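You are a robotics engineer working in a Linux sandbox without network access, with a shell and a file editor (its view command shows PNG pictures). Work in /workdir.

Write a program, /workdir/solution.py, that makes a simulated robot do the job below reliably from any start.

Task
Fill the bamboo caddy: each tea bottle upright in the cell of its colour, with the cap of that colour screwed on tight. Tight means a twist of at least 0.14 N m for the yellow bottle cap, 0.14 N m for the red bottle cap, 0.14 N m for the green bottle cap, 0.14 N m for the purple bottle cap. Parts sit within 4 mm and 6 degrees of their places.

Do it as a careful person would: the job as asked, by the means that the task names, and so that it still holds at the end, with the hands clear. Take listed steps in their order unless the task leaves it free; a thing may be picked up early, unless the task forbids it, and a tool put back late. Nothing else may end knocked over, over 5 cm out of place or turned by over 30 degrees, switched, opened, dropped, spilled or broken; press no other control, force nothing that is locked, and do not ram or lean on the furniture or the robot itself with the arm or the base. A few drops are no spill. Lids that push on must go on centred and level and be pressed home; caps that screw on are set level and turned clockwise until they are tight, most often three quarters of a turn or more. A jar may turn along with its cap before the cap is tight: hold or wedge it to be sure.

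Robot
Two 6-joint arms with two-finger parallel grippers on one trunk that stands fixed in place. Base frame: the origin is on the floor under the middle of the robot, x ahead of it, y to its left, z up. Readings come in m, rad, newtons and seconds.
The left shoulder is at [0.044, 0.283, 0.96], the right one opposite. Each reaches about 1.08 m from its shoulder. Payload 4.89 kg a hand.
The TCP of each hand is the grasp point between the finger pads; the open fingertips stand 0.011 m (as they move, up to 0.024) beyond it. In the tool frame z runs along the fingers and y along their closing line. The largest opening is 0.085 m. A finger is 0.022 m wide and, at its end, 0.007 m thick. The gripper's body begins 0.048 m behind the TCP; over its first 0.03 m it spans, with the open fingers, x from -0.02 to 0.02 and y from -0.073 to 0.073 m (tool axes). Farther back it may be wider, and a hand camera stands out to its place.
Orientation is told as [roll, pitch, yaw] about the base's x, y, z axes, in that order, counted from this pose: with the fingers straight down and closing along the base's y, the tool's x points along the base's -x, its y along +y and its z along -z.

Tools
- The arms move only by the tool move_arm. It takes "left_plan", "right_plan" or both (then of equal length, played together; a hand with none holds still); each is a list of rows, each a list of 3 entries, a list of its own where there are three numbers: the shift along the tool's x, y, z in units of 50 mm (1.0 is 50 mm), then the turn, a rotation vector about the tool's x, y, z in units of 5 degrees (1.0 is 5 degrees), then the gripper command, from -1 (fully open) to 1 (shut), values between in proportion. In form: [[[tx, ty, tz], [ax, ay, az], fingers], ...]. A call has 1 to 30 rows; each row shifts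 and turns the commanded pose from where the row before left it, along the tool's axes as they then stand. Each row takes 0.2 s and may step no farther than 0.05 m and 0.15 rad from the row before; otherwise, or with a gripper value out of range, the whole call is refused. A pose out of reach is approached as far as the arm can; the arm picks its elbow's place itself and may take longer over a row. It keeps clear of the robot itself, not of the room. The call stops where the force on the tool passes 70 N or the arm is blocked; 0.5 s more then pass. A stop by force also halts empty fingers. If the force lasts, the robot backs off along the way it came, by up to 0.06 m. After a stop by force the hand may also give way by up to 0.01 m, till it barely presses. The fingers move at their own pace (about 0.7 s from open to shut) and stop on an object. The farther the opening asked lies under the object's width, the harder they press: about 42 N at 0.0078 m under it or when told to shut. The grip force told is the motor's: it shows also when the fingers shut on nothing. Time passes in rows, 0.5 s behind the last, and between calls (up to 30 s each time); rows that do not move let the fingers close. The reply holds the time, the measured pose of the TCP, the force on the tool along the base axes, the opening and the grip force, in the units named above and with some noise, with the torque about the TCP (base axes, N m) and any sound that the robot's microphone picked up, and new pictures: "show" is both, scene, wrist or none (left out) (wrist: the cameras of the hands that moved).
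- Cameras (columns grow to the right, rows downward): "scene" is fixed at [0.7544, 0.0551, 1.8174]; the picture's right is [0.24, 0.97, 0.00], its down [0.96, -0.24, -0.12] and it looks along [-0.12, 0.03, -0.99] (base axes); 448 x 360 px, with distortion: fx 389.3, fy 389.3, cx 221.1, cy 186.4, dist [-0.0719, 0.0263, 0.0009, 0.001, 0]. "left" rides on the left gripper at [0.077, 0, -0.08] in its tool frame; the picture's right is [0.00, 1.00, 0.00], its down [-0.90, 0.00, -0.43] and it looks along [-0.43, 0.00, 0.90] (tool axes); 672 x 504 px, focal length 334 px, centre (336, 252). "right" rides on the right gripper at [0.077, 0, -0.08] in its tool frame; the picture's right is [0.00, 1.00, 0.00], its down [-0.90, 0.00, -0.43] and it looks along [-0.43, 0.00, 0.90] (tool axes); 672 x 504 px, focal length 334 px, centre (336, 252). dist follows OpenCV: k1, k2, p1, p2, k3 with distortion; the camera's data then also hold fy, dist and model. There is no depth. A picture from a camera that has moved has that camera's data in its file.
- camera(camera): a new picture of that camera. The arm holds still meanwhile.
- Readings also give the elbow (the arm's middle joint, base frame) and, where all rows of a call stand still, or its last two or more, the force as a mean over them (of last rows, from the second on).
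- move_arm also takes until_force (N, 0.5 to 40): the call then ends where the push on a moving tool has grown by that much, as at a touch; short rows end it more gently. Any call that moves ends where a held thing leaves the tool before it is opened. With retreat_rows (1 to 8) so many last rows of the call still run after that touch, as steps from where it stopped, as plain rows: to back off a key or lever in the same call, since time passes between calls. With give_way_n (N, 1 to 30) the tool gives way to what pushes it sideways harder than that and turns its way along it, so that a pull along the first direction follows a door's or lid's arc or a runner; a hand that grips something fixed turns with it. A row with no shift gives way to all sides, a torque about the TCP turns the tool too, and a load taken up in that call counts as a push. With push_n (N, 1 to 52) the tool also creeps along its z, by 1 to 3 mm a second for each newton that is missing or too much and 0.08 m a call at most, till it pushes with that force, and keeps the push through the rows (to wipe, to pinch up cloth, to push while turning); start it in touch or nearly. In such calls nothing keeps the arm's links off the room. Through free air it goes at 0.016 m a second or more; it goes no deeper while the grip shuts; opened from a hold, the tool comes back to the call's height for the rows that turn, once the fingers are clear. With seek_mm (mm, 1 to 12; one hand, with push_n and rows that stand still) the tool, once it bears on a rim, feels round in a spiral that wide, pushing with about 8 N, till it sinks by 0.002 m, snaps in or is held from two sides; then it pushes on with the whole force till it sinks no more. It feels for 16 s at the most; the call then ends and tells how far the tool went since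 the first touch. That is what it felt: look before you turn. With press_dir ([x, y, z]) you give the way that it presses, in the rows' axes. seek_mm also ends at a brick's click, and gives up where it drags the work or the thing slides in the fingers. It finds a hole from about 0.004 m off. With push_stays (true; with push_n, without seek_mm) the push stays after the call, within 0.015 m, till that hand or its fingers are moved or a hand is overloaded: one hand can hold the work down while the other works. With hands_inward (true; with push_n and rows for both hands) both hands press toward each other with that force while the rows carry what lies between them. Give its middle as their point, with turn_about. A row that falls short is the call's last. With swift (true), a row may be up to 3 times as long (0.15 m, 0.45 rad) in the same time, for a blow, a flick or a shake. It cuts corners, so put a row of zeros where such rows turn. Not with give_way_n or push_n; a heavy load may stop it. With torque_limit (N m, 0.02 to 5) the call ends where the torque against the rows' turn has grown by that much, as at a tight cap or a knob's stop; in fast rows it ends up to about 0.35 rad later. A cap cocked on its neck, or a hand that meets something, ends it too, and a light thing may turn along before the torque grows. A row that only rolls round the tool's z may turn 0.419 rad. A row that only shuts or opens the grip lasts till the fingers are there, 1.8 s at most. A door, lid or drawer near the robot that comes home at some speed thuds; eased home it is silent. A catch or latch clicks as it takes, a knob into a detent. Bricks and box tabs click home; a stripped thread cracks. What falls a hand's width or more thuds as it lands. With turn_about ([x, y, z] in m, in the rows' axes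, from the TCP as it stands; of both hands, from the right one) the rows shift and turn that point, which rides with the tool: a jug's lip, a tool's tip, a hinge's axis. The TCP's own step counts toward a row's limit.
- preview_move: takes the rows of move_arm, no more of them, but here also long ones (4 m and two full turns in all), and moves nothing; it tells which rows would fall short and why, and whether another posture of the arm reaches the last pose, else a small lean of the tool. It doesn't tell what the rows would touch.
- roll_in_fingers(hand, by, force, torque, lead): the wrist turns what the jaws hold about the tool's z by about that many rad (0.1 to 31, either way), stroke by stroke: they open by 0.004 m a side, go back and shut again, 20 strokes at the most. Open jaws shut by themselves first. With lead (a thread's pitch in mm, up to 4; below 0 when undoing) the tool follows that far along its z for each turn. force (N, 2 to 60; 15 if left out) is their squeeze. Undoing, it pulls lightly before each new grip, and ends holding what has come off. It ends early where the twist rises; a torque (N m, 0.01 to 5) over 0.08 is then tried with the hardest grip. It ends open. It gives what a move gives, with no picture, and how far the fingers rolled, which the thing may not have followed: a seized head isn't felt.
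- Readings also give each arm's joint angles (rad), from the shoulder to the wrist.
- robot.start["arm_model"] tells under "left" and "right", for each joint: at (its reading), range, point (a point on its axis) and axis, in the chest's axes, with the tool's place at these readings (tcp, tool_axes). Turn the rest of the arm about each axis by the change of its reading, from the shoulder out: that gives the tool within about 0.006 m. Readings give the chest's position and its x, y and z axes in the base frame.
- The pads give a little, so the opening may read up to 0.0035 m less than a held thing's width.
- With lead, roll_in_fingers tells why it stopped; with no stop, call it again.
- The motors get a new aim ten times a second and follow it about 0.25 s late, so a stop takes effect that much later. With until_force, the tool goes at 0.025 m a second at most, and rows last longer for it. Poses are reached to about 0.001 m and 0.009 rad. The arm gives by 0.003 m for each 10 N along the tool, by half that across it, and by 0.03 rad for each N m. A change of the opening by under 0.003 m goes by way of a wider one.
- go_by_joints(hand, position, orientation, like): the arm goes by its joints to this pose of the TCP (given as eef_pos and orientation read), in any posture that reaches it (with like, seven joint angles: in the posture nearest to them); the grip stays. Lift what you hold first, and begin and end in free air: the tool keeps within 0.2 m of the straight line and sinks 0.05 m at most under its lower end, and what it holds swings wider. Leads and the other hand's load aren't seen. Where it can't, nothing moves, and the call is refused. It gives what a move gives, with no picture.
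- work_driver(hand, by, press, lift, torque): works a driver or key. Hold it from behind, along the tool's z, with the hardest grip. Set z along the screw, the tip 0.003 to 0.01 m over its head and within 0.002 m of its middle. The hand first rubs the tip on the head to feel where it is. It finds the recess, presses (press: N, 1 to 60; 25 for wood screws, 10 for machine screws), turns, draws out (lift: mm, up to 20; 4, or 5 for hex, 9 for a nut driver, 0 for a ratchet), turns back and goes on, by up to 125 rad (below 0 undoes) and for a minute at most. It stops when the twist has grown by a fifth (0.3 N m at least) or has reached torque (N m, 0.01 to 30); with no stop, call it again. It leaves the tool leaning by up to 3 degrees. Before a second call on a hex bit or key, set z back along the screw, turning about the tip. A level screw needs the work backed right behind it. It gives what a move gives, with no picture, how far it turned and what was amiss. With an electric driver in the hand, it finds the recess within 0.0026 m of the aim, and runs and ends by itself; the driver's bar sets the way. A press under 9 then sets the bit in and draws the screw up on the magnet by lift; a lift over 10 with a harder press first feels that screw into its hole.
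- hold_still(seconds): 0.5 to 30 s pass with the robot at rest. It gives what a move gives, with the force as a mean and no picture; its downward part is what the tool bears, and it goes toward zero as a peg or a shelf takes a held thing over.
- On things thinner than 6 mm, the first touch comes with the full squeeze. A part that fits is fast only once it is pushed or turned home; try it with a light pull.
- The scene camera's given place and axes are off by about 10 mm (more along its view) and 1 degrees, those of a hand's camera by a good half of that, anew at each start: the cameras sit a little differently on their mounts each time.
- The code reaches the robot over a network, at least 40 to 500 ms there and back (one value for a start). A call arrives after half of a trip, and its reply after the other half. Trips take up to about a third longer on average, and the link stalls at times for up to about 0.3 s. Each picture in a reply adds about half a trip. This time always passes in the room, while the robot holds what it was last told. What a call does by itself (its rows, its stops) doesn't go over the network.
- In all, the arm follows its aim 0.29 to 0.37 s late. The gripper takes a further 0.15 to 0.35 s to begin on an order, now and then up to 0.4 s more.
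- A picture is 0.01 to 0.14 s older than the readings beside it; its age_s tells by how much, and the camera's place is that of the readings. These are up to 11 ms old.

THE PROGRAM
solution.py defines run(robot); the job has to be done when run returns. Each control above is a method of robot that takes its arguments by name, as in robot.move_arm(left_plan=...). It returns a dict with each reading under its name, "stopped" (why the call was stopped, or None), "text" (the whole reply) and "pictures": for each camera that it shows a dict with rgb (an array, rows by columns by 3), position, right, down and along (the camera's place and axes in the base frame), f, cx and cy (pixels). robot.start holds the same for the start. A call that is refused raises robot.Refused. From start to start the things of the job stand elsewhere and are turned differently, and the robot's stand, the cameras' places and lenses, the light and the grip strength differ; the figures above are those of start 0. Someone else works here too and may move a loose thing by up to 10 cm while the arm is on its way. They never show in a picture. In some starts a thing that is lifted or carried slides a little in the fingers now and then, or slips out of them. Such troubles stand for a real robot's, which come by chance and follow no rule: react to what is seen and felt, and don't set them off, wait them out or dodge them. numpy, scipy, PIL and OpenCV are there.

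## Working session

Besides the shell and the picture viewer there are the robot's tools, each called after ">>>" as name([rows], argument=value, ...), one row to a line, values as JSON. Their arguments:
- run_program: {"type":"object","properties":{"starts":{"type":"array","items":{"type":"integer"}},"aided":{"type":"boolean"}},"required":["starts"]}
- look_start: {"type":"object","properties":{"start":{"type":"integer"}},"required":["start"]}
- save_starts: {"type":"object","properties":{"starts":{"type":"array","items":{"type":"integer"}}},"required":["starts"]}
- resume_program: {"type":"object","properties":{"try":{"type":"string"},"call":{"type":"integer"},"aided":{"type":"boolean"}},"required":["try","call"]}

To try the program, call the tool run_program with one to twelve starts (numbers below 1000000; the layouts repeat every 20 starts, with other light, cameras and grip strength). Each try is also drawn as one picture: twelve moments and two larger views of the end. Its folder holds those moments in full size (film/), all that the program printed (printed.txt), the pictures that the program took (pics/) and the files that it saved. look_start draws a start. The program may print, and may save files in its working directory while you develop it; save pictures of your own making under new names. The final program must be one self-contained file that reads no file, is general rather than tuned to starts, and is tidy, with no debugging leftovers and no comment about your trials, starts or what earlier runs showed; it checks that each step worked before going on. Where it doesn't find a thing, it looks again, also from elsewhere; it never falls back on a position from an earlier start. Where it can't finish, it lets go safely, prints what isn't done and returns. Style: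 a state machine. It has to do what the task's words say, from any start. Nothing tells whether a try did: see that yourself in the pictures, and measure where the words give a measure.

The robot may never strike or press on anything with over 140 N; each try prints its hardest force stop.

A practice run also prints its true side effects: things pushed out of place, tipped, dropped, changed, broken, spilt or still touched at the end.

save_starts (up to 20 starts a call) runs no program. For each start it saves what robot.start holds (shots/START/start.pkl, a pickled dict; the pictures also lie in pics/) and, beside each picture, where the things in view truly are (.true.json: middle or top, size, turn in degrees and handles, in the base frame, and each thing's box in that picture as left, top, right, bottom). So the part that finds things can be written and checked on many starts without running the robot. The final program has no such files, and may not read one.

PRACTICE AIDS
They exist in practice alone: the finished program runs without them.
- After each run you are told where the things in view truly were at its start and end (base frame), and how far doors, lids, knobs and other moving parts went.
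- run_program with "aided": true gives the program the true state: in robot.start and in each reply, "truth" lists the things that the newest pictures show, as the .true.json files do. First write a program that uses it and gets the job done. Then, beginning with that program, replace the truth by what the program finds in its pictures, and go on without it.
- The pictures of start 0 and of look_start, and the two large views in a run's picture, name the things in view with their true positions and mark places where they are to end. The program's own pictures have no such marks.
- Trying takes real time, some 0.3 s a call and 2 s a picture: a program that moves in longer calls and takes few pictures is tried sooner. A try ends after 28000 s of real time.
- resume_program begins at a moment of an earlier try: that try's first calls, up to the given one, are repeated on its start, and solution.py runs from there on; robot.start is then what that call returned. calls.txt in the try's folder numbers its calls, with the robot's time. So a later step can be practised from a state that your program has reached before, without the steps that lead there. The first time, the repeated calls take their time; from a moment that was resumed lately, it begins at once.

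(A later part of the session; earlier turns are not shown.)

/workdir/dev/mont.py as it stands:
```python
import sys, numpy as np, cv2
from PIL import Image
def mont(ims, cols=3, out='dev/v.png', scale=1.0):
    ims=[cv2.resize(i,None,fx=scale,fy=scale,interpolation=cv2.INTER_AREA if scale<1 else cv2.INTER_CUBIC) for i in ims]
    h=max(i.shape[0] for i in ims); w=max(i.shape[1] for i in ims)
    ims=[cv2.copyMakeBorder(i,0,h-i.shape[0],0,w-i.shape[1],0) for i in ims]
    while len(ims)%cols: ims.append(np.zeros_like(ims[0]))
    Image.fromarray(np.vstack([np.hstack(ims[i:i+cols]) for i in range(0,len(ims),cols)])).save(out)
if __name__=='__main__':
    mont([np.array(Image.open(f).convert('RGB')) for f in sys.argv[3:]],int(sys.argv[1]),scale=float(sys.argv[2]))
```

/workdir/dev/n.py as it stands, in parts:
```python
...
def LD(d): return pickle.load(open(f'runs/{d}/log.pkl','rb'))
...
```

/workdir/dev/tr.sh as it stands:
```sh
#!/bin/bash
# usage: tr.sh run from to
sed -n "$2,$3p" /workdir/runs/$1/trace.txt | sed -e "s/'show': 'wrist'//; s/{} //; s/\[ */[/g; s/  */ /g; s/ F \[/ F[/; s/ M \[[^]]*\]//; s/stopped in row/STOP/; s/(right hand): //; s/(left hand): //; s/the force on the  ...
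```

```bash
cd /workdir && cat src/b_vision.py
```

```text
# ---------------------------------------------------------------------------------------------- pictures

# Hue range in degrees, and the saturation from which a pixel surely counts.
HUES = dict(red=(-12, 20, 0.3), wood=(22, 35.5, 0.4), yellow=(35.5, 55, 0.4), green=(55, 155, 0.2), purple=(252, 346, 0.13))
TINTS = dict(yellow=(0.5, 0.3, -0.8), red=(0.8, -0.45, -0.4), green=(-0.25, 0.8, -0.6),
             purple=(0.38, -0.87, 0.36), wood=(0.65, 0.1, -0.75))
TINTS_ON_WOOD = dict(yellow=(0.3, 0.45, -0.85), red=(0.45, -0.88, 0.0), green=(-0.85, 0.5, 0.15),
                     purple=(-0.2, -0.6, 0.77))
DARKER = (-0.5, -0.4, -0.2)


def sample(image, pixels, outside=np.nan):
    """The image's values at these (column, row) places."""
    flat = pixels.reshape(-1, 2).astype(np.float32)
    grid = np.vstack([flat, np.zeros((1024 - len(flat) % 1024, 2), np.float32)]).reshape(-1, 1024, 2)
    values = cv2.remap(image, grid, None, cv2.INTER_LINEAR, borderValue=(outside,) * 4)
    return values.reshape(grid.size // 2, -1)[:len(flat)].reshape(pixels.shape[:-1] + image.shape[2:])


class View:
    """A white-balanced picture with the pose of its camera (x right, y down, z along the view)."""

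    def __init__(self, picture, nominal, mount):
        rgb = picture['rgb'].astype(np.float32)
        for limit in (0.3, 0.15):
            top = rgb.max(2)
            grey = rgb[(top > 50) & (top < 235) & (top - rgb.min(2) < limit * top)]
            if len(grey) > 2000:
                rgb /= np.median(grey / grey.mean(1, keepdims=True), axis=0)
        self.rgb = rgb
        self.hsv = cv2.cvtColor(cv2.GaussianBlur(rgb, (0, 0), 0.7), cv2.COLOR_RGB2HSV)
        self.masks = {}
        self.covered = []
        self.focal = np.array([picture['f'], picture.get('fy', picture['f'])])
        self.centre = np.array([picture['cx'], picture['cy']])
        self.radial = picture.get('dist', (0.0, 0.0))[:2]
        self.nominal = nominal
        self.set_mount(mount)

    def set_mount(self, mount):
        """Corrects the camera's nominal pose by a shift and a rotation vector in its own axes."""
        self.camera = self.nominal @ Pose(turn(mount[3:]), mount[:3])

    def distortion(self, xy):
        square = np.minimum((xy ** 2).sum(-1, keepdims=True), 2.0)
        return 1 + self.radial[0] * square + self.radial[1] * square ** 2

    def project(self, points):
        local = (points - self.camera.origin) @ self.camera.axes
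        xy = local[..., :2] / np.maximum(local[..., 2:], 0.01)
        return xy * self.distortion(xy) * self.focal + self.centre

    def cast(self, pixels, z):
        """Where the rays through these pixels meet the level plane at height z."""
        xy = seen = (np.asarray(pixels, float) - self.centre) / self.focal
        for _ in range(4):
            xy = seen / self.distortion(xy)
        rays = np.concatenate([xy, np.ones_like(xy[..., :1])], -1) @ self.camera.axes.T
        return self.camera.origin + rays * (z - self.camera.origin[2]) / np.minimum(rays[..., 2:], -0.05)

    def scale(self, point):
        """Pixels per metre at this point."""
        return self.focal[0] / max((point - self.camera.origin) @ self.camera.axes[:, 2], 0.03)

    def shows(self, point, margin=0.0):
        pixel, border = self.project(point), margin * self.scale(point)
        return bool(np.all(pixel > border) and np.all(pixel < np.array(self.rgb.shape[1::-1]) - border))

    def mask(self, colour):
        """For each pixel, from 0 to 1, how surely it has this colour."""
        if colour not in self.masks:
            hue, saturation, value = cv2.split(self.hsv)
            low, high, vivid = HUES[colour]
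            inside = (high - low) / 2 - np.abs(wrap(hue - (low + high) / 2, 360))
            chroma = (saturation * value * np.clip(inside / 3 + 0.5, 0, 1)).astype(np.float32)
            sharp = np.clip(3 * chroma / (cv2.dilate(chroma, np.ones((3, 3))) + 1e-3) - 1.2, 0, 1)
            self.masks[colour] = sharp * np.clip(2 * np.minimum(saturation / vivid, chroma / (45 * vivid)) - 1, 0, 1)
        return self.masks[colour]

    def outline(self, pose, corners, spacing=3.0):
        """A convex part's silhouette: points in the thing's frame, outward normals and the polygon in pixels."""
        pixels = self.project(pose(corners))
        hull = cv2.convexHull(pixels.astype(np.float32), returnPoints=False)[:, 0]
        following = np.roll(hull, -1)
        side = pixels[following] - pixels[hull]
        length = np.linalg.norm(side, axis=1) + 1e-9
        ends = np.r_[0, np.cumsum(length)]
        count = int(np.clip(ends[-1] / spacing, 24, 250))
        marks = (np.arange(count) + 0.5) * ends[-1] / count
        k = np.searchsorted(ends, marks) - 1
        part = ((marks - ends[k]) / length[k])[:, None]
        points = corners[hull[k]] * (1 - part) + corners[following[k]] * part
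        return points, np.c_[side[k, 1], -side[k, 0]] / length[k, None], pixels[hull]

    def edges_near(self, pixels, normals, tints, reach):
        """Along each normal, the offset at which the tint falls off most, and by how much (nan off the picture)."""
        steps = np.arange(-reach - 2, reach + 2.01, 0.5)
        line = pixels[:, None] + steps[:, None] * normals[:, None]
        beside = np.c_[-normals[:, 1], normals[:, 0]][:, None]
        colours = sum(sample(self.rgb, line + k * beside) for k in (-1, 0, 1)) / 3
        profile = (colours * tints[:, None]).sum(-1)
        fall, steps = profile[:, :-4] - profile[:, 4:], steps[2:-2]
        shown = ~np.isnan(fall).any(1)
        fall = np.nan_to_num(fall)
        peak = np.argmax(fall * (1 - 0.4 * (steps / (reach + 1)) ** 2), 1)
        window = np.clip(peak, 2, len(steps) - 3)[:, None] + np.arange(-2, 3)
        fall = np.take_along_axis(fall, window, 1)
        strength = fall.max(1)
        weight = np.maximum(fall - strength[:, None] / 2, 0) + 1e-9
        return (weight * steps[window]).sum(1) / weight.sum(1), np.where(shown, strength, np.nan)


# ---------------------------------------------------------------------------------------------- the things

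class Caddy:
    """Its frame has the origin under its middle and x along the row of cells; the colour strips lie at -y."""
    HALF_LENGTH, HALF_WIDTH, HEIGHT, FLOOR = 0.1395, 0.0334, 0.052, 0.010
    CELLS = (np.arange(4) - 1.5) * 0.0681
    STRIP = box((-0.022, 0.022), (-0.03235, -0.02785), (HEIGHT,))
    MOUTH = box((-0.0251, 0.0251), (-0.0251, 0.0251), (0.0505,))
    BODY = box((-HALF_LENGTH, HALF_LENGTH), (-HALF_WIDTH, HALF_WIDTH), (0, HEIGHT))
    CONTENT = box((-0.024, 0.024), (-0.024, 0.024), (HEIGHT, 0.135))
    SOLIDS = [(HALF_LENGTH, HALF_WIDTH, 0.0, 0.0, HEIGHT)]
    colour = 'wood'
    middle = np.array([0, 0, HEIGHT])

    def __init__(self):
        self.pose = None
        self.order = None
        self.filled = set()

    def cell(self, colour):
        """The pose of a bottle that stands in its cell."""
        return self.pose @ upright(0, (self.CELLS[self.order.index(colour)], 0, self.FLOOR))

    def in_sight(self, view, pose, points):
        """Which of its points are hidden neither by the hand nor by the bottles in the cells."""
        covers = view.covered + [view.outline(pose, self.CONTENT + [self.CELLS[self.order.index(c)], 0, 0])[2] for c in self.filled]
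        pixels = view.project(pose(points))
        return np.all([np.ones(len(points), bool)] + [depth_in(cover, pixels) < -1 for cover in covers], axis=0)

    def contour(self, view, pose):
        points, normals, _ = view.outline(pose, self.BODY, 6.0)
        shown = self.in_sight(view, pose, points)
        return points[shown], normals[shown]

    def edges(self, view, pose):
        """The rim's outline, the strips, and the cells' edges that stand out against their dark floors."""
        points, normals = self.contour(view, pose)
        top = points[:, 2] > self.HEIGHT - 1e-6
        parts = [(points[top], normals[top], TINTS['wood'])]
        eye = pose.inverse()(view.camera.origin)
        for x, colour in zip(self.CELLS, self.order or ()):
            points, normals, _ = view.outline(pose, self.STRIP + [x, 0, 0])
            shown = self.in_sight(view, pose, points)
            parts.append((points[shown], normals[shown], TINTS_ON_WOOD[colour]))
            points, normals, _ = view.outline(pose, self.MOUTH + [x, 0, 0], 5.0)
            offset = (points - [x, 0, 0]) * [1, 1, 0]
            wall = np.sign(offset) * (np.abs(offset) > self.MOUTH[-1, 0] - 1e-6)
            shown = self.in_sight(view, pose, points) & (((eye - points) * wall).sum(1) > 0.005)
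            parts.append((points[shown], normals[shown], DARKER))
        return parts

    def read_strips(self, view, pose):
        """How clearly the strips show with the caddy in this pose, and their colours along the row."""
        spots = box(np.linspace(-0.015, 0.015, 7), self.STRIP[:, 1].mean() + np.linspace(-0.002, 0.002, 5), (self.HEIGHT,))
        share = {(x, c): sample(view.mask(c), view.project(pose(spots + [x, 0, 0])), 0).mean()
                 for x in self.CELLS for c in COLOURS}
        return max((sum(share[k] for k in zip(self.CELLS, order)) / 4, order) for order in itertools.permutations(COLOURS))


def tipped(tilt, count, z=0.0, span=2 * math.pi):
    """Poses that are tilted by this angle, toward so many headings."""
    return [Pose(turn(a * UP) @ turn((0, tilt, 0)), (0, 0, z)) for a in np.arange(count) * span / count]


class Piece:
    """A bottle or a cap. Its frame has the origin under its foot and z along its axis.

    SOLIDS are rounded prisms (half x, half y, rounding, bottom, top) that enclose it. RESTS are the attitudes
    in which it normally stands, FALLS and PROPS those in which it may lie or lean after a drop. From a score of
    SURE on, it is found. To be turned over, it is gripped at the height HANDLE with the hand leaning by LEAN.
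    """

    def __init__(self, colour):
        self.colour = colour
        self.name = f'{colour} {type(self).__name__.lower()}'
        self.middle = np.array([0, 0, self.HEIGHT / 2])
        self.pose = None
        self.home = False
        self.in_doubt = False
        self.tries = 0

    @property
    def centre(self):
        return self.pose(self.middle)

    @property
    def attitudes(self):
        return self.RESTS + self.FALLS * self.in_doubt

    def placed(self, axes, centre):
        return Pose(axes, centre - axes @ self.middle)

    def end_for_end(self, pose):
        return self.placed(pose.axes @ turn((0, math.pi, 0)), pose(self.middle))

    def extent(self, pose, direction):
        """How far it reaches from its middle in this direction."""
        along = min(abs(pose.axes[:, 2] @ direction), 1.0)
        return (self.HEIGHT * along + self.WIDTH * math.sqrt(1 - along ** 2)) / 2

    def facing(self, view, pose):
        """The cosine between its axis and the way to the camera."""
        sight = view.camera.origin - pose(self.middle)
        return sight @ pose.axes[:, 2] / np.linalg.norm(sight)

    def edges(self, view, pose):
        return [(*self.contour(view, pose), TINTS[self.colour])]


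class Bottle(Piece):
    HEIGHT, WIDTH, SURE, HANDLE, LEAN = 0.128, 0.048, 0.45, 0.08, 0.88
    SOLIDS = [(0.019, 0.019, 0.005, 0.0, 0.101), (0.0, 0.0, 0.0205, 0.1, HEIGHT + 0.003)]
    LABEL = np.vstack([ring(0.0055, 0.0186, 0.0181), ring(0.0055, 0.0951, 0.0181)])
    BODY = np.vstack([ring(0.003, 0.001, 0.0175), ring(0.0055, 0.005, 0.018), LABEL, ring(0.0165, 0.108)])
    TOP = np.vstack([ring(0.0191, 0.110), ring(0.0171, HEIGHT)])
    PANEL = box((0.024,), (-0.01164, 0.01164), (0.0431, 0.0865))
    RESTS = tipped(0.0, 6, TABLE + 0.006, math.pi / 2)
    FALLS = tipped(math.pi / 2, 30, TABLE + 0.027)
    PROPS = tipped(0.45, 8) + tipped(1.1, 16) + tipped(math.pi - 1.1, 16)

    def contour(self, view, pose):
        """The border of its colour: of the label if seen from above, else of the whole body, and of the white panels."""
        from_above = self.facing(view, pose) > 0.6
        body, body_normals, body_polygon = view.outline(pose, self.LABEL if from_above else self.BODY)
        neck, neck_normals, neck_polygon = view.outline(pose, self.TOP)
        free = depth_in(neck_polygon, view.project(pose(body))) < -1
        over = from_above & (depth_in(body_polygon, view.project(pose(neck))) > 1)
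        parts = [(body[free], body_normals[free]), (neck[over], -neck_normals[over])]
        return self.above_rim(parts + ([] if from_above else self.panels(view, pose)))

    def panels(self, view, pose):
        parts, eye = [], pose.inverse()(view.camera.origin)
        for angle in np.arange(4) * math.pi / 2:
            corners = self.PANEL @ turn(angle * UP).T
            sight = eye - corners.mean(0)
            if sight @ heading(angle) > 0.15 * np.linalg.norm(sight):
                points, normals, _ = view.outline(pose, corners)
                parts.append((points, -normals))
        return parts

    def above_rim(self, parts):
        """Joins the parts of a contour, less what the caddy hides."""
        points, normals = map(np.vstack, zip(*parts))
        shown = points[:, 2] > self.home * (Caddy.HEIGHT - Caddy.FLOOR + 0.005)
        return points[shown], normals[shown]

    def edges(self, view, pose):
        close_above = view.scale(pose(self.middle)) > 700 and self.facing(view, pose) > 0.6
        parts = [self.contour(view, pose)] + (self.panels(view, pose) if close_above else [])
        return [(*self.above_rim(parts), TINTS[self.colour])]


class Cap(Piece):
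    HEIGHT, WIDTH, SURE, HANDLE, LEAN = 0.018, 0.0405, 0.65, 0.009, 0.96
    SOLIDS = [(0.0, 0.0, 0.0205, 0.0, HEIGHT)]
    BODY = np.vstack([ring(0.0202, 0.0007), ring(0.020, 0.017), ring(0.0193, HEIGHT)])
    RESTS = tipped(0.0, 1, TABLE + 0.006)
    FALLS = tipped(math.pi / 2, 12, TABLE + 0.023, math.pi) + [upright(0, (0, 0, TABLE + z)) for z in (0.045, 0.09, 0.13)]
    PROPS = tipped(0.5, 8) + tipped(1.0, 12)

    def contour(self, view, pose):
        return view.outline(pose, self.BODY)[:2]

    def upside(self, view, pose):
        """Over zero if the closed top is where the pose has it, under zero if the dark, open side is there."""
        facing = self.facing(view, pose)
        rim, within = (sample(view.hsv[..., 2], view.project(pose(ring(radius, self.HEIGHT * (facing > 0)))), 1)
                       for radius in (0.0185, 0.013))
        return np.clip(np.median(within / (rim + 1)) - 0.8, -0.2, 0.2) * facing * (abs(facing) > 0.3)


# ---------------------------------------------------------------------------------------------- finding and measuring

def contrast(view, thing, pose, shifts=np.zeros((1, 3)), depth=0.0025):
    """For each shift of the pose: how much more of the thing's colour lies inside its contour than outside."""
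    points, normals = thing.contour(view, pose)
    if len(points) < 8:
        return np.zeros(len(shifts))
    keep = np.linspace(0, len(points) - 1, min(len(points), 70)).astype(int)
    pixels = view.project(pose(points[keep]) + shifts[:, None])
    step = normals[keep] * max(depth * view.scale(pose(thing.middle)), 1.3)
    mask = view.mask(thing.colour)
    return (sample(mask, pixels - step, 0) - sample(mask, pixels + step, 0)).mean(1)


def slide_to_fit(view, thing, poses, span, step=0.003):
    """The best of these poses, each tried at all level shifts within the span, and its contrast."""
    ticks = np.arange(-span, span + step / 2, step)
    shifts = box(ticks, ticks, (0,))
    best = (-1.0, None)
    for pose in poses:
        scores = contrast(view, thing, pose, shifts, step)
        k = np.argmax(scores)
        if scores[k] > best[0]:
            best = (scores[k], Pose(pose.axes, pose.origin + shifts[k]))
    return best


def refine(views, thing, guess, slack, reaches=(8, 5, 3, 2), axes=np.eye(3), mount=None):
    """Fits the thing's edges to the pictures.

    slack is the doubt about the guess: three shifts and three turns, along the given axes. A given mount of
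    the camera is fitted too, in place. Returns the pose and, for each picture, the share of edges that fit.
    """
    doubt = np.r_[slack, [] if mount is None else [0.006] * 3 + [0.012] * 3]
    x = np.r_[np.zeros(6), [] if mount is None else mount]

    def posed(x):
        if mount is not None:
            for view in views:
                view.set_mount(x[6:])
        spin = turn(axes @ x[3:6]) @ guess.axes
        return Pose(spin, guess(thing.middle) + axes @ x[:3] - spin @ thing.middle)

    def misses(x):
        pose = posed(x)
        return [((view.project(pose(points)) - found) * normals).sum(1) for view, points, normals, found, _ in matches]

    for reach in reaches:
        pose, matches = posed(x), []
        for view in views:
            parts = thing.edges(view, pose)
            points, normals = (np.vstack([part[k] for part in parts]) for k in (0, 1))
            tints = np.vstack([np.tile(tint, (len(p), 1)) for p, _, tint in parts])
            pixels = view.project(pose(points))
            offsets, strength = view.edges_near(pixels, normals, tints, reach)
            clear = strength > 4
            found = pixels + offsets[:, None] * normals
            matches.append((view, points[clear], normals[clear], found[clear], np.isfinite(strength).sum()))
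        for _ in range(4):
            miss = np.concatenate(misses(x))
            slope = np.stack([(np.concatenate(misses(x + d)) - miss) / 1e-4 for d in np.eye(len(x)) * 1e-4], 1)
            weight = 0.25 / (1 + (4 * miss / reach) ** 2)
            x = x - np.linalg.solve(slope.T @ (slope * weight[:, None]) + np.diag(doubt ** -2),
                                    slope.T @ (weight * miss) + x / doubt ** 2)
    shares = [(np.abs(miss) < 1).sum() / max(match[4], 25) for miss, match in zip(misses(x), matches)]
    if mount is not None:
        mount[:] = x[6:]
    return posed(x), shares


def blobs(view, colour, z, count=5):
    """The places, at height z, of the strongest patches of a colour within the hands' range."""
    scale = view.scale(view.cast(view.centre, z))
    density = cv2.GaussianBlur(view.mask(colour), (0, 0), min(0.012 * scale, 20))
    rows, columns = np.nonzero((density == cv2.dilate(density, np.ones((5, 5)))) & (density > 0.08))
    places = []
    for k in np.argsort(-density[rows, columns]):
        place = view.cast((columns[k], rows[k]), z)
        if 0.3 < place[0] < 1.15 and abs(place[1]) < 0.85 and all(apart(place, p) > 0.035 for p in places):
            places.append(place)
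    return places[:count]


def fit_jointly(views, piece, guess, slack, reaches=(8, 5, 3, 2)):
    """Measures a piece near a guess. Returns (score, pose); the score weighs edges and colour in the two best pictures."""
    pose, shares = refine(views, piece, guess, slack, reaches)
    scores = [math.sqrt(share * max(contrast(view, piece, pose)[0], 0)) for view, share in zip(views, shares)]
    return np.mean(sorted(scores)[-2:]), pose


def fit_piece(view, piece, guess, slack, reaches=(8, 5, 3, 2)):
    return fit_jointly([view], piece, guess, slack, reaches)


def find_piece(view, piece, attitudes):
    """Searches the whole picture for a piece in one of these attitudes. Returns (score, pose)."""
    best = (0.0, None)
    fine = view.scale(view.cast(view.centre, TABLE)) > 600
    for z in sorted({round(a(piece.middle)[2], 2) for a in attitudes}):
        group = [a for a in attitudes if round(a(piece.middle)[2], 2) == z]
        for place in blobs(view, piece.colour, z):
            poses = [piece.placed(a.axes, at_height(place, a(piece.middle)[2])) for a in group]
            score, pose = slide_to_fit(view, piece, poses, 0.3 * piece.HEIGHT + 0.009)
            if score > 0.15 and fine:
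                pose = slide_to_fit(view, piece, [pose], 0.006, 0.002)[1]
                score, pose = fit_piece(view, piece, pose, (0.005, 0.005, 0.003, 0.05, 0.05, 0.15))
            if score > best[0]:
                best = (score, pose)
    return best


def triangulate(views, piece, rough):
    """Measures a piece in any attitude and at any height, from the rough pose that it has in the first picture."""
    def best_shift(pose, shifts, depth):
        scores = sum(contrast(view, piece, pose, shifts, depth) for view in views)
        return scores.max(), Pose(pose.axes, pose.origin + shifts[scores.argmax()])

    centre = rough(piece.middle)
    ray = (centre - views[0].camera.origin) / (centre - views[0].camera.origin)[2]
    heights = np.arange(TABLE + 0.008, TABLE + 0.16, 0.003) - centre[2]
    centre = best_shift(rough, heights[:, None] * ray, 0.004)[1](piece.middle)
    ticks = np.linspace(-1, 1, 7) * (0.1 * piece.HEIGHT + 0.005)
    guesses = [best_shift(piece.placed(attitude.axes, centre), box(ticks, ticks, ticks), 0.004)
               for attitude in [rough, *piece.RESTS, *piece.FALLS, *piece.PROPS]]
    guesses = [pose for _, pose in sorted(guesses, key=lambda guess: -guess[0])[:4]]
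    score, pose = max((fit_jointly(views, piece, guess, (0.01, 0.01, 0.01, 0.3, 0.3, 0.3), (12, 8, 5, 3, 2))
                       for guess in guesses), key=lambda fit: fit[0] - 0.05 * fit[1].slant)
    if isinstance(piece, Cap):
        believed = 0.01 * pose.axes[:, 2] @ piece.pose.axes[:, 2]
        if believed + sum(piece.upside(view, pose) for view in views) < 0:
            pose = piece.end_for_end(pose)
    return score, pose


def find_caddy(view, caddy):
    """Searches the whole picture for the caddy. Returns (contrast, pose); the pose may be end for end."""
    wood = cv2.morphologyEx((view.mask('wood') > 0.5).astype(np.uint8), cv2.MORPH_CLOSE, np.ones((3, 3)))
    _, labels, stats, _ = cv2.connectedComponentsWithStats(wood)
    guesses = [] if caddy.pose is None else [(caddy.pose.origin, caddy.pose.yaw, 0.5, 0.12)]
    for label in 1 + np.argsort(-stats[1:, cv2.CC_STAT_AREA])[:3]:
        places = view.cast(np.argwhere(labels == label)[:, ::-1], TABLE + 0.04)[:, :2]
        if len(places) > 200:
            axis = np.linalg.eigh(np.cov(places.T))[1][:, 1]
            guesses.append((at_height(places.mean(0), TABLE), math.atan2(axis[1], axis[0]), 0.16, 0.06))
    best = (0.0, None)
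    for middle, yaw, swing, span in guesses:
        poses = [upright(yaw + a, middle) for a in np.arange(-swing, swing + 0.01, 0.032)]
        score, pose = slide_to_fit(view, caddy, poses, span, 0.004)
        if score > best[0]:
            best = (score, pose)
    return best


def bare_table(view, caddy):
    """Places on the table top round the caddy, and how far each lies from any edge or thing in the picture."""
    step = 0.004
    ticks = np.arange(-0.36, 0.361, step)
    places = (box(ticks, ticks, (0,)) + caddy.pose.origin).reshape(len(ticks), len(ticks), 3)
    rgb = cv2.GaussianBlur(sample(view.rgb, view.project(places), 0), (0, 0), 0.8)
    value = rgb.max(2)
    shade = np.log(value + 10)
    steep = np.hypot(cv2.Sobel(shade, cv2.CV_32F, 1, 0), cv2.Sobel(shade, cv2.CV_32F, 0, 1)) / 8
    plain = (steep < 0.055) & (value - rgb.min(2) < 0.3 * value)
    local = np.abs(caddy.pose.inverse()(places))
    beside = (local[..., 0] < caddy.HALF_LENGTH + 0.04) & (local[..., 1] < caddy.HALF_WIDTH + 0.05)
    plain &= value > 0.65 * np.percentile(value[beside & plain], 20) if (beside & plain).any() else False
    _, labels = cv2.connectedComponents(cv2.erode(plain.astype(np.uint8), np.ones((3, 3))))
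    joined = np.isin(labels, labels[beside & (labels > 0)])
    room = (cv2.distanceTransform(np.pad(joined, 1).astype(np.uint8), cv2.DIST_L2, 5)[1:-1, 1:-1] + 1) * step
    return places[::2, ::2].reshape(-1, 3), room[::2, ::2].ravel()
```

```bash
cd /workdir && cat dev/devtail.py dev/x_drop.py dev/n.py dev/crops.py dev/slips.py
```

```text
# ======== development harness (not part of the final program) ========
import pickle as _pk, traceback as _tb, time as _time
np.set_printoptions(precision=4, suppress=True, linewidth=220)
_TR = open('trace.txt', 'w'); _LOG = []; _T = {}
_TEA = dict(yellow='chrysanthemum', red='hawthorn', green='mint', purple='mulberry')
def _t(*a): _TR.write(' '.join(map(str, a)) + '\n'); _TR.flush()
def _nm(p): return _TEA[p.colour] + ' tea bottle' if isinstance(p, Bottle) else p.colour + ' bottle cap'
_JOB = [None, '']
class _Rob:
    def __init__(s, r): s.r = r; s.start = r.start; s.Refused = r.Refused
    def __getattr__(s, n):
        f = getattr(s.r, n)
        def g(**k):
            r = f(**k)
            for t in r.get('truth') or []: _T[t['name']] = t
            h = 'left' if 'left_plan' in k else 'right' if 'right_plan' in k else None
            if h:
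                o = {a: b for a, b in k.items() if 'plan' not in a and b != 'none'}
                _t(f"{r['clock']:6.1f} {h[0]} n{len(k[h + '_plan'])}", o, r[h + '_eef_pos'], r[h + '_orientation'], 'F', r[h + '_contact_force'], 'M', r[h + '_moment'], 'w', r[h + '_width'], (r['stopped'] or '')[:90])
            for c, pc in (r.get('pictures') or {}).items():
                j = _JOB[0]; a = j.arm
                _LOG.append(dict(hand=c, tag=_JOB[1], pic=pc, r={x: y for x, y in r.items() if x not in ('pictures', 'text', 'truth')}, all=dict(_T), held=a.load and _nm(a.load), piece=j.piece and _nm(j.piece),
                                 mount=a.mount.copy(), grip=a.grip and (a.grip.axes.copy(), a.grip.origin.copy()), caddy=j.caddy.pose and (j.caddy.pose.axes, j.caddy.pose.origin), filled=set(j.caddy.filled)))
                _t('      picture', len(_LOG) - 1)
            return r
        return g
def _err(p, pose):
    t = _T.get(_nm(p))
    if pose is None: return 'none'
    return f"at {pose(p.middle)} tilt {math.degrees(pose.tilt):.1f}" + (f" brg {math.degrees(bearing(pose.axes[:, 2])):.0f}" * int(pose.lies) + f" err {((pose(p.middle) - t['centre']) * 1000).round(1)} true tilt {t['tilt']} yaw {t['yaw']}" if t else '')
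def _wrap_state(n):
    f = getattr(Job, n)
    def g(self):
        _JOB[:] = self, n; _t('==', n, self.piece and self.piece.name, self.arm.side)
        try: return f(self)
        except Setback as e: _t('!! SETBACK', e); raise
    g.__name__ = n; setattr(Job, n, g)
for _n in 'survey calibrate take_stock choose search locate grasp deliver set_down insert seat screw unscrew recover inspect finish report turn_over fetch_caddy'.split():
    if hasattr(Job, _n): _wrap_state(_n)
_refine, _fit, _find, _mg, _sob = refine, fit_piece, find_piece, Arm.measure_grip, Job.see_on_bottle
_deep = [0]
def refine(views, thing, *a, **k):
    pose, sh = _refine(views, thing, *a, **k)
    if isinstance(thing, Caddy):
        t = _T.get('bamboo bottle caddy'); _t('      caddy', pose.origin, round(math.degrees(pose.yaw), 2), np.round(sh, 2), t and (t['centre'], t['yaw']), k.get('mount'))
    return pose, sh
def fit_piece(view, p, *a, **k):
    s, pose = _fit(view, p, *a, **k)
    if not _deep[0]: _t('      fit', p.name, round(s, 2), _err(p, pose))
    return s, pose
def find_piece(view, p, *a, **k):
    _deep[0] += 1; s, pose = _find(view, p, *a, **k); _deep[0] -= 1
    _t('      find', p.name, round(float(s), 2), _err(p, pose)); return s, pose
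_tri = triangulate
def triangulate(views, p, rough):
    s, pose = _tri(views, p, rough); _t('      tri', p.name, round(float(s), 2), _err(p, pose)); return s, pose
_print = print
def print(*a):
    _t(*a)
    if not str(a[0]).startswith('Setback'): _print(*a)
def _mg2(self, view):
    ok = _mg(self, view); _t('      grip', ok, self.grip.origin, np.degrees(lean_of(DOWN @ self.grip.axes[:, 2])).round(1), _err(self.load, self.pose @ self.grip)); return ok
Arm.measure_grip = _mg2
def run(robot):
    j = Job(_Rob(robot)); _JOB[0] = j
    try: j.run()
    except Exception: print(_tb.format_exc()[-900:]); _t(_tb.format_exc())
    finally: _pk.dump(_LOG, open('log.pkl', 'wb'))
# test rig: lets go of pieces on purpose, to exercise the recovery
import random as _rnd
_G = Job.grasp; _dropped = {}
def _grasp(self):
    nxt = _G(self); p, arm = self.piece, self.arm
    rng = _rnd.Random(int(abs(self.caddy.pose.origin[0]) * 1e7) + len(_dropped))
    n = sum(isinstance(q, type(p)) for q in _dropped)
    if p in _dropped or n >= 2: return nxt
    _dropped[p] = 1
    place = self.free_spot()[0]
    if isinstance(p, Bottle):
        way = rng.choice([self.across() + math.pi / 2, self.across() - math.pi / 2]) + rng.uniform(-0.5, 0.5)
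        if n == 0: place, way = arm.aim[:3].copy(), rng.uniform(-1.6, 1.6)
        axes = turn((0.5 if n else 0.3) * heading(way + math.pi / 2)) @ arm.axes
        arm.go(arm.drawn_in(at_height(place, 1.0), axes), axes=axes)
        if n: arm.go(at_height(arm.aim, 0.92))
    else:
        arm.go(at_height(place, 0.99), axes=tool_axes(self.across() - arm.sign * -math.pi / 2))
        axes = arm.axes @ turn((0, 1.15, 0))
        arm.go(at_height(place, rng.uniform(0.85, 0.9)), axes=axes)
    arm.load = None; arm.move(opening=WIDEST, still=3); p.pose = upright(0, at_height(arm.aim, TABLE))
    raise Setback('TEST DROP')
_grasp.__name__ = 'grasp'; Job.grasp = _grasp
import sys,pickle,glob; sys.path.insert(0,'dev')
from sol import *
from mont import mont
np.set_printoptions(precision=2,suppress=True,linewidth=220)
TEA=dict(yellow='chrysanthemum', red='hawthorn', green='mint', purple='mulberry')
def LD(d): return pickle.load(open(f'runs/{d}/log.pkl','rb'))
def TOOL(l):
    h=l['hand']; return Pose(Rotation.from_euler('xyz', l['r'][h+'_orientation']).as_matrix() @ DOWN, l['r'][h+'_eef_pos'])
def V(l):
    pc=l['pic']
    if l['hand']=='scene': return View(pc,Pose(np.array([pc['right'],pc['down'],pc['along']]).T,pc['position']),np.zeros(6))
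    return View(pc,TOOL(l)@CAMERA,l['mount'])
def name(p): return TEA[p.colour]+' tea bottle' if isinstance(p,Bottle) else p.colour+' bottle cap'
def piece(n): return Cap(n.split()[0]) if n.endswith('cap') else Bottle({v:k for k,v in TEA.items()}[n.split()[0]])
from n import *
def crop(l,n,size=0.09,out=260):
    v=V(l); c=np.array(l['all'][n]['centre']); px=v.project(c); r=size*v.scale(c)
    M=np.array([[out/2/r,0,out/2-px[0]*out/2/r],[0,out/2/r,out/2-px[1]*out/2/r]])
    return cv2.warpAffine(l['pic']['rgb'],M,(out,out),flags=cv2.INTER_CUBIC)
if __name__=='__main__':
    ims=[]
    for d in sorted(glob.glob('runs/014*')):
        L=LD(d[5:]); seen=set()
        for i,l in enumerate(L):
            n=l['piece']
            if n and n.endswith('bottle') and n in l['all'] and abs(l['all'][n]['tilt']-90)<25 and l['tag'] in('locate','search') and (n,l['hand']=='scene') not in seen and V(l).shows(np.array(l['all'][n]['centre'])):
                seen.add((n,l['hand']=='scene')); im=crop(l,n); cv2.putText(im,f'{d[-2:]}:{i}',(2,14),0,0.5,(255,0,0),2); ims.append(im)
    print(len(ims)); mont(ims[:24],6)
import sys,re,glob
for d in sorted(sum((glob.glob(f'runs/{a}*') for a in sys.argv[1:]),[])):
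    T=open(d+'/trace.txt').read().split('\n'); st=''
    for i,t in enumerate(T):
        if t.startswith('=='): st=t.split()[1]
        m=re.match(r'!! SETBACK the (\w+ \w+) slipped out',t)
        if not m: continue
        mv=next(x for x in T[i::-1] if re.match(r' *[\d.]+ [lr] n',x)); p=re.search(r'\} (\[.*?\])',mv).group(1)
        nx=[x for x in T[i:i+60] if re.search(f'(find|fit) {m.group(1)} ',x) and 'true' in x][:2]
        o=''
        if nx:
            x=nx[-1]; a,e=[list(map(float,g.split())) for g in re.findall(r'\[(.*?)\]',x)[:2]]
            o=f"-> {[round(u-v/1000,3) for u,v in zip(a,e)]} {x[x.index('true'):]}"
        print(d[5:],i,st,m.group(1),re.sub(' +',' ',p),re.search(r' n\d+',mv).group(0),(re.search(r'row \d+',mv) or [''])[0],o)
```

```bash
cd /workdir && grep -n "^==\|^!!" runs/015_start97/trace.txt | grep -n "green bottle\|!!" | cut -c1-100 | head -80
```

```text
10:66:== locate green bottle left
11:73:== grasp green bottle left
12:88:== recover green bottle left
13:91:== choose green bottle left
29:199:== locate green bottle left
30:212:== grasp green bottle right
31:224:== deliver green bottle left
32:225:== set_down green bottle left
33:235:== locate green bottle left
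34:244:== turn_over green bottle left
35:262:== locate green bottle left
36:271:== turn_over green bottle left
37:290:== locate green bottle left
38:299:== turn_over green bottle left
39:317:== locate green bottle left
40:326:== turn_over green bottle left
41:344:== locate green bottle left
42:353:== turn_over green bottle left
43:371:== locate green bottle left
44:380:== turn_over green bottle left
45:399:== locate green bottle left
46:408:== turn_over green bottle left
47:427:== locate green bottle left
48:436:== turn_over green bottle left
49:454:== locate green bottle left
50:463:== turn_over green bottle left
51:482:== locate green bottle left
52:491:== turn_over green bottle left
53:510:== locate green bottle left
54:519:== turn_over green bottle left
55:537:== locate green bottle left
56:546:== turn_over green bottle left
57:565:== locate green bottle left
58:574:== turn_over green bottle left
59:593:== locate green bottle left
60:602:== turn_over green bottle left
61:621:== choose green bottle left
```

```bash
cd /workdir && W=200 dev/tr.sh 015_start97 199 345
```

```text
== locate green bottle left
 227.3 l n18 [0.4511, 0.4207, 1.1299] [-0.004, -0.005, -0.005] F[-0.5, -0.4, -0.1] w 0.0657 
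 232.0 r n16 [0.6317, -0.0217, 1.0506] [-0.003, -0.002, 0.414] F[0.6, 0.3, -0.1] w 0.0663 
  (pic 40)
 find yellow cap 0.99 at [0.6443 -0.2016 0.8152] tilt 0.2 err [0.3 -0.6 -1.8] true tilt 0 yaw -101.0
 find green cap 1.0 at [0.7033 -0.2075 0.8151] tilt 0.1 err [0.3 -0.5 -1.9] true tilt 0 yaw -101.0
 find purple cap 0.99 at [0.6472 -0.2598 0.8156] tilt 0.1 err [0.2 0.2 -1.4] true tilt 0 yaw -95.0
 find green bottle 0.88 at [0.6239 0.0077 0.8248] tilt 89.8 brg 77 err [0.9 0.7 0.8] true tilt 90 yaw -103.0
 236.8 r n8 [0.623, 0.0865, 0.9898] [-0.449, 0.0, 0.41] F[-0.8, 0.5, -0.2] w 0.0663 
  (pic 41)
 240.1 r n11 [0.6816, -0.0458, 0.9897] [0.447, -0.004, 0.419] F[0.3, 0.3, -0.9] w 0.0663 
  (pic 42)
 tri green bottle 0.81 at [0.6227 0.0075 0.8245] tilt 90.0 brg 77 err [-0.3 0.5 0.5] true tilt 90 yaw -103.0
== grasp green bottle right
 246.0 r n15 [0.4503, -0.419, 1.1294] [0.002, -0.001, -0.002] F[-0.4, -0.4, -0.5] w 0.0663 
 250.3 l n17 [0.6163, -0.0153, 0.9734] [-0.002, 0.007, -1.796] F[-0.1, 0.2, -0.5] w 0.0657 
 255.2 l n20 {, 'until_force': 6} [0.6168, -0.0166, 0.8831] [-0.002, 0.005, -1.794] F[-0.2, 0.4, -0.5] w 0.0657 
  (pic 43)
 fit green bottle 0.91 at [0.6224 0.0065 0.8235] tilt 91.6 brg 77 err [-0.6 -0.5 -0.5] true tilt 90 yaw -103.0
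 256.6 l n1 [0.6171, -0.0177, 0.8842] [-0.002, 0.005, -1.794] F[-0.1, -0.4, -0.7] w 0.0657 
 259.5 l n10 {'until_force': 6} [0.6165, -0.0173, 0.8348] [0.004, -0.002, -1.794] F[0.6, 0.2, -0.4] w 0.0657 
 261.7 l n1 [0.6167, -0.0172, 0.8339] [0.004, -0.002, -1.796] F[-1.0, -1.3, -0.4] w 0.0481 
 265.0 l n12 [0.6175, -0.0162, 1.0479] [0.004, -0.003, -1.796] F[0.3, -1.4, -2.9] w 0.0481 
  (pic 44)
 grip True [-0.0386 0.0001 0.01 ] [-0.4 -89.9 0. ] at [0.6236 0.0084 1.038 ] tilt 90.1 brg 77 err [0.6 0.4 -0. ] true tilt 90 yaw -113.0
== deliver green bottle left
== set_down green bottle left
 272.0 l n24 [0.6164, 0.2247, 1.0468] [0.0, -0.004, 0.835] F[-0.1, 0.3, -2.0] w 0.0481 
  (pic 45)
 grip True [-0.0387 0.0004 0.0101] [-0.4 -89.9 0. ] at [0.5989 0.2065 1.0367] tilt 90.1 brg -132 err [-0.1 0.5 -0.3] true tilt 90 yaw -20.0
 279.2 l n30 {'until_force': 4} [0.6161, 0.2248, 0.9009] [0.0, -0.004, 0.835] F[0.2, 0.1, -2.0] w 0.0481 
 282.2 l n11 {'until_force': 4} [0.6165, 0.2251, 0.8475] [0.0, -0.004, 0.835] F[-1.1, 0.0, -2.7] w 0.0481 
 283.7 l n9 {'until_force': 4} [0.6166, 0.2251, 0.845] [0.002, -0.002, 0.835] F[0.5, -0.6, -1.7] w 0.0481 STOP 3  changed by as much as was asked; the c
 285.1 l n1 [0.6167, 0.2251, 0.8451] [0.0, -0.002, 0.835] F[-0.5, 0.7, 0.1] w 0.0658 
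 287.9 l n10 [0.616, 0.2251, 0.9889] [0.0, -0.002, 0.835] F[0.0, 1.0, 0.7] w 0.0658 
  (pic 46)
== locate green bottle left
 291.1 l n10 [0.6268, 0.2027, 1.0093] [0.002, 0.002, -0.143] F[0.0, 0.4, -0.7] w 0.0658 
  (pic 47)
 find green bottle 0.85 at [0.6002 0.2022 0.8262] tilt 93.2 brg -133 err [0.2 -1.8 -1.8] true tilt 98 yaw 48.0
 295.3 l n8 [0.6421, 0.2695, 0.9899] [-0.452, -0.002, -0.143] F[0.6, 0.4, 0.3] w 0.0658 
  (pic 48)
 298.6 l n11 [0.6212, 0.1259, 0.9895] [0.445, 0.003, -0.141] F[-0.1, 1.1, 0.2] w 0.0658 
  (pic 49)
 tri green bottle 0.88 at [0.6001 0.2045 0.8289] tilt 98.5 brg -132 err [0.1 0.5 0.9] true tilt 98 yaw 48.0
== turn_over green bottle left
 304.9 l n18 [0.5273, 0.1248, 0.9748] [-0.004, 0.881, -2.311] F[0.6, 0.1, -1.2] w 0.0658 
 309.2 l n17 {, 'until_force': 6} [0.5273, 0.1251, 0.8983] [-0.002, 0.881, -2.309] F[1.0, 0.3, -0.5] w 0.0658 
  (pic 50)
 fit green bottle 0.95 at [0.6009 0.2054 0.8271] tilt 99.1 brg -132 err [0.9 1.4 -0.9] true tilt 98 yaw 48.0
 314.8 l n22 {'until_force': 6} [0.5848, 0.1887, 0.828] [-0.002, 0.881, -2.307] F[-0.8, -0.4, 0.2] w 0.0658 
 316.8 l n1 [0.5848, 0.1887, 0.8281] [-0.002, 0.882, -2.309] F[-0.1, 0.4, 0.1] w 0.0478 
 319.2 l n8 [0.5857, 0.1877, 0.9251] [-0.002, 0.88, -2.309] F[-0.1, 0.5, -1.2] w 0.0478 
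  (pic 51)
 grip True [0.0619 0.0001 0.0599] [-0.1 47.8 0. ] at [0.6008 0.2041 0.9254] tilt 98.2 brg -132 err [0.8 0.1 0.4] true tilt 98 yaw 47.0
 321.2 l n4 [0.586, 0.1894, 0.9243] [-0.002, 0.736, -2.309] F[-0.2, 0.3, -2.3] w 0.0478 
  (pic 52)
 grip True [0.062 0.0001 0.0598] [0. 47.9 -0. ] at [0.6009 0.2057 0.9215] tilt 90.1 brg -132 err [-0.1 -0.3 -0.5] true tilt 90 yaw -126.0
 325.9 l n18 {'until_force': 4} [0.5861, 0.1893, 0.8396] [-0.002, 0.736, -2.309] F[-0.6, -0.8, -2.8] w 0.0478 
 327.4 l n9 {'until_force': 4} [0.586, 0.1898, 0.8378] [0.002, 0.745, -2.307] F[0.2, -0.3, -2.5] w 0.0478 STOP 3  changed by as much as was asked; the c
 328.8 l n1 [0.5861, 0.1898, 0.8378] [-0.003, 0.737, -2.311] F[0.2, -0.4, 0.0] w 0.0655 
 331.7 l n10 [0.5861, 0.1903, 0.9897] [-0.003, 0.737, -2.311] F[0.1, -0.3, 0.4] w 0.0655 
  (pic 53)
== locate green bottle left
 336.6 l n19 [0.6283, 0.2018, 1.0088] [-0.004, 0.002, -0.145] F[-1.0, 1.1, -0.4] w 0.0655 
  (pic 54)
 find green bottle 0.84 at [0.6014 0.2006 0.8261] tilt 92.9 brg -131 err [0.4 -2.4 -1.9] true tilt 98 yaw 49.0
 340.9 l n8 [0.6428, 0.2678, 0.9886] [-0.452, 0.004, -0.143] F[0.6, -0.2, -0.5] w 0.0655 
  (pic 55)
 344.2 l n11 [0.6218, 0.1242, 0.99] [0.449, 0.007, -0.141] F[-0.1, -0.8, -0.9] w 0.0655 
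  (pic 56)
 tri green bottle 0.88 at [0.6012 0.2035 0.8287] tilt 98.5 brg -130 err [0.2 0.5 0.7] true tilt 98 yaw 49.0
== turn_over green bottle left
 350.5 l n18 [0.5321, 0.1219, 0.9756] [0.0, 0.876, -2.276] F[0.2, -0.6, -0.4] w 0.0655 
 354.8 l n17 {, 'until_force': 6} [0.5326, 0.1224, 0.8974] [0.002, 0.876, -2.274] F[0.7, 0.4, -0.9] w 0.0655 
  (pic 57)
 fit green bottle 0.95 at [0.6021 0.2042 0.8272] tilt 99.2 brg -131 err [1.1 1.2 -0.8] true tilt 98 yaw 49.0
 356.2 l n1 [0.5317, 0.121, 0.8961] [0.009, 0.883, -2.276] F[0.5, 0.3, 0.5] w 0.0655 
 361.4 l n22 {'until_force': 6} [0.5862, 0.1852, 0.8277] [0.009, 0.883, -2.278] F[-0.6, -0.7, -0.6] w 0.0655 
 363.7 l n1 [0.5861, 0.1851, 0.8278] [0.009, 0.883, -2.278] F[0.5, -0.6, 1.1] w 0.048 
 366.2 l n8 [0.586, 0.1831, 0.925] [0.009, 0.882, -2.277] F[-0.1, 0.1, -2.2] w 0.048 
  (pic 58)
 grip True [0.0631 -0.0001 0.0611] [-0.2 47.7 0. ] at [0.6017 0.2012 0.9257] tilt 98.3 brg -131 err [-0.3 0.2 -0.3] true tilt 98 yaw 48.0
 368.1 l n4 [0.5873, 0.186, 0.9242] [-0.013, 0.735, -2.287] F[-0.3, -0.3, -1.9] w 0.048 
  (pic 59)
 grip True [0.0631 -0.0001 0.0611] [-0.2 47.7 0. ] at [0.6028 0.2041 0.9215] tilt 89.8 brg -130 err [0.8 0.1 0.5] true tilt 89 yaw -172.0
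 372.9 l n18 {'until_force': 4} [0.5862, 0.1859, 0.8395] [-0.007, 0.74, -2.283] F[0.2, -0.4, -2.1] w 0.048 
 374.3 l n9 {'until_force': 4} [0.5868, 0.1857, 0.838] [-0.005, 0.745, -2.281] F[0.2, -0.4, -2.0] w 0.048 STOP 3  changed by as much as was asked; the c
 375.7 l n1 [0.5866, 0.1856, 0.8381] [-0.007, 0.745, -2.283] F[-0.1, -0.1, 0.2] w 0.0655 
 378.6 l n10 [0.5863, 0.1861, 0.9903] [-0.007, 0.745, -2.283] F[0.1, 0.2, 0.3] w 0.0655 
  (pic 60)
== locate green bottle left
 383.5 l n19 [0.6302, 0.2009, 1.0093] [-0.005, 0.005, -0.148] F[0.3, -0.2, -0.1] w 0.0655 
  (pic 61)
 find green bottle 0.85 at [0.6035 0.1988 0.826 ] tilt 93.0 brg -130 err [0.5 -2.2 -2. ] true tilt 98 yaw 50.0
 387.9 l n8 [0.6461, 0.2667, 0.9907] [-0.452, 0.004, -0.152] F[0.6, -0.5, 0.5] w 0.0655 
  (pic 62)
 391.2 l n11 [0.624, 0.1233, 0.9906] [0.451, 0.0, -0.154] F[-0.4, 1.1, -0.4] w 0.0655 
  (pic 63)
 tri green bottle 0.87 at [0.6033 0.2016 0.8285] tilt 98.6 brg -129 err [0.3 0.6 0.5] true tilt 98 yaw 50.0
== turn_over green bottle left
 397.5 l n18 [0.5341, 0.1184, 0.9746] [-0.003, 0.876, -2.262] F[0.1, 0.0, -0.2] w 0.0655 
 401.7 l n17 {, 'until_force': 6} [0.5356, 0.1186, 0.8977] [-0.002, 0.876, -2.259] F[-0.3, 0.0, 0.5] w 0.0655 
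  (pic 64)
 fit green bottle 0.95 at [0.6042 0.2024 0.827 ] tilt 99.1 brg -129 err [1.2 1.4 -1. ] true tilt 98 yaw 50.0
 407.3 l n22 {'until_force': 6} [0.5889, 0.1828, 0.8281] [-0.002, 0.876, -2.259] F[-0.5, -0.3, -0.6] w 0.0655 
 409.5 l n1 [0.5892, 0.1827, 0.8283] [-0.002, 0.876, -2.26] F[0.7, 0.4, 0.2] w 0.0479 
 412.0 l n8 [0.5887, 0.1832, 0.9247] [0.005, 0.88, -2.255] F[0.2, -0.2, -2.2] w 0.0479 
  (pic 65)
 grip True [0.0628 0.0001 0.0611] [0. 48.3 -0. ] at [0.6039 0.2016 0.9245] tilt 98.8 brg -129 err [-0.1 0.6 0.5] true tilt 98 yaw 47.0
 413.9 l n4 [0.5886, 0.1842, 0.9262] [0.003, 0.729, -2.255] F[-0.5, -0.3, -2.5] w 0.0479 
  (pic 66)
 grip True [0.063 0. 0.0609] [0. 48.6 -0. ] at [0.6036 0.2025 0.9224] tilt 90.3 brg -129 err [-0.4 0.5 0.4] true tilt 89 yaw -91.0
 418.7 l n18 {'until_force': 4} [0.5892, 0.1854, 0.8393] [0.004, 0.731, -2.255] F[0.3, 0.7, -2.3] w 0.0479 
 420.0 l n8 {'until_force': 4} [0.5886, 0.1854, 0.838] [0.002, 0.728, -2.257] F[0.4, -0.3, -1.7] w 0.0479 STOP 3  changed by as much as was asked; the c
 421.7 l n1 [0.589, 0.1843, 0.8383] [0.002, 0.728, -2.255] F[-0.3, -0.1, -1.1] w 0.0657 
 424.5 l n10 [0.589, 0.1855, 0.991] [0.002, 0.728, -2.255] F[0.9, 0.0, -0.8] w 0.0657 
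  (pic 67)
== locate green bottle left
 429.4 l n19 [0.6308, 0.2, 1.0107] [0.0, 0.005, -0.147] F[-0.3, -0.5, 0.1] w 0.0657 
  (pic 68)
 find green bottle 0.84 at [0.6055 0.1971 0.8262] tilt 92.8 brg -130 err [0.5 -2.9 -1.8] true tilt 98 yaw 51.0
 433.7 l n8 [0.648, 0.2638, 0.9902] [-0.449, 0.0, -0.15] F[1.0, -0.8, -0.4] w 0.0657 
  (pic 69)
 437.0 l n11 [0.6263, 0.1206, 0.9904] [0.447, -0.002, -0.147] F[-0.7, -0.1, 0.0] w 0.0657 
  (pic 70)
 tri green bottle 0.87 at [0.6053 0.1997 0.8285] tilt 98.6 brg -129 err [0.3 -0.3 0.5] true tilt 98 yaw 51.0
== turn_over green bottle left
 443.3 l n18 [0.5391, 0.1172, 0.9758] [0.003, 0.878, -2.253] F[-1.3, -0.2, 0.2] w 0.0657 
 447.6 l n17 {, 'until_force': 6} [0.5375, 0.1155, 0.8974] [0.003, 0.879, -2.252] F[-0.4, 0.0, 0.2] w 0.0657 
  (pic 71)
 fit green bottle 0.95 at [0.606 0.2006 0.8271] tilt 99.2 brg -129 err [1. 0.6 -0.9] true tilt 98 yaw 51.0
 453.1 l n22 {'until_force': 6} [0.5902, 0.1798, 0.8285] [0.003, 0.878, -2.252] F[-0.1, 0.9, -0.4] w 0.0657 
 455.4 l n1 [0.5901, 0.1798, 0.8283] [0.004, 0.88, -2.253] F[0.4, 0.0, 0.0] w 0.0482 
 457.8 l n8 [0.59, 0.1801, 0.9244] [0.004, 0.878, -2.253] F[-0.8, -0.2, -2.6] w 0.0482 
  (pic 72)
 grip True [0.0641 -0.0001 0.062 ] [-0.1 48.3 0. ] at [0.6061 0.1997 0.9245] tilt 98.6 brg -129 err [0.1 0.7 0.5] true tilt 98 yaw 51.0
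 459.8 l n4 [0.5901, 0.1812, 0.9253] [0.0, 0.731, -2.255] F[0.3, -0.3, -1.9] w 0.0482 
  (pic 73)
 grip True [0.0642 -0.0002 0.0619] [-0.1 48.4 0. ] at [0.606 0.2007 0.9217] tilt 90.3 brg -129 err [-0. 0.7 -0.3] true tilt 89 yaw -142.0
 464.6 l n18 {'until_force': 4} [0.5888, 0.1803, 0.84] [-0.004, 0.728, -2.255] F[0.7, 0.2, -1.8] w 0.0482 
 466.0 l n9 {'until_force': 4} [0.5892, 0.1802, 0.8388] [0.002, 0.735, -2.251] F[1.1, -1.5, -1.7] w 0.0482 STOP 3  changed by as much as was asked; the c
 467.4 l n1 [0.5893, 0.1802, 0.8389] [-0.005, 0.728, -2.257] F[0.6, -0.6, -0.1] w 0.0654 
 470.3 l n10 [0.59, 0.1815, 0.9895] [-0.005, 0.728, -2.257] F[-0.7, 0.3, -1.1] w 0.0654 
  (pic 74)
== locate green bottle left
 475.2 l n19 [0.6323, 0.1962, 1.0104] [-0.002, 0.001, -0.148] F[-0.5, 0.1, -0.2] w 0.0654 
```

```bash
cd /workdir && PYTHONPATH=dev python - <<'E'
from n import *
L=LD('015_start97')
mont([L[i]['pic']['rgb'] for i in (0,45,47,48,50,52)],3)
E
grep -n "^==\|^!!" runs/015_start98/trace.txt | grep "purple bottle\|!!" | cut -c1-100 | head -80
```

```text
58:!! SETBACK the green bottle slipped out
93:== locate purple bottle left
105:== grasp purple bottle left
114:!! SETBACK the purple bottle slipped out
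116:== recover purple bottle left
119:== choose purple bottle left
229:== locate purple bottle left
238:== grasp purple bottle left
249:== deliver purple bottle left
250:== set_down purple bottle left
255:!! SETBACK the hand did not find bare table
257:== recover purple bottle left
259:== deliver purple bottle left
260:== set_down purple bottle left
270:== locate purple bottle left
280:== grasp purple bottle left
291:== deliver purple bottle left
292:== set_down purple bottle left
303:== locate purple bottle left
318:== grasp purple bottle right
329:== deliver purple bottle right
330:== set_down purple bottle right
336:!! SETBACK the hand did not find bare table
338:== recover purple bottle right
340:== deliver purple bottle right
341:== set_down purple bottle right
351:== locate purple bottle right
365:== grasp purple bottle right
376:== deliver purple bottle right
377:== set_down purple bottle right
387:== locate purple bottle right
398:== grasp purple bottle left
409:== deliver purple bottle left
410:== set_down purple bottle left
420:== locate purple bottle left
435:== grasp purple bottle right
446:== deliver purple bottle right
447:== set_down purple bottle right
457:== locate purple bottle right
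471:== grasp purple bottle right
483:== deliver purple bottle right
484:== set_down purple bottle right
494:== locate purple bottle right
508:== grasp purple bottle right
519:== deliver purple bottle right
520:== set_down purple bottle right
530:== locate purple bottle right
541:== grasp purple bottle left
552:== deliver purple bottle left
553:== set_down purple bottle left
563:== locate purple bottle left
578:== grasp purple bottle right
589:== deliver purple bottle right
590:== set_down purple bottle right
600:== locate purple bottle right
614:== grasp purple bottle right
625:== deliver purple bottle right
626:== set_down purple bottle right
636:== locate purple bottle right
650:== grasp purple bottle right
661:== deliver purple bottle right
662:== set_down purple bottle right
672:== locate purple bottle right
686:== grasp purple bottle right
697:== deliver purple bottle right
698:== set_down purple bottle right
708:== choose purple bottle rightTraceback (most recent call last):
  File "<stdin>", line 1, in <module>
  File "/workdir/dev/n.py", line 2, in <module>
    from sol import *
  File "/workdir/dev/sol.py", line 12, in <module>
    import cv2
ModuleNotFoundError: No module named 'cv2'
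```

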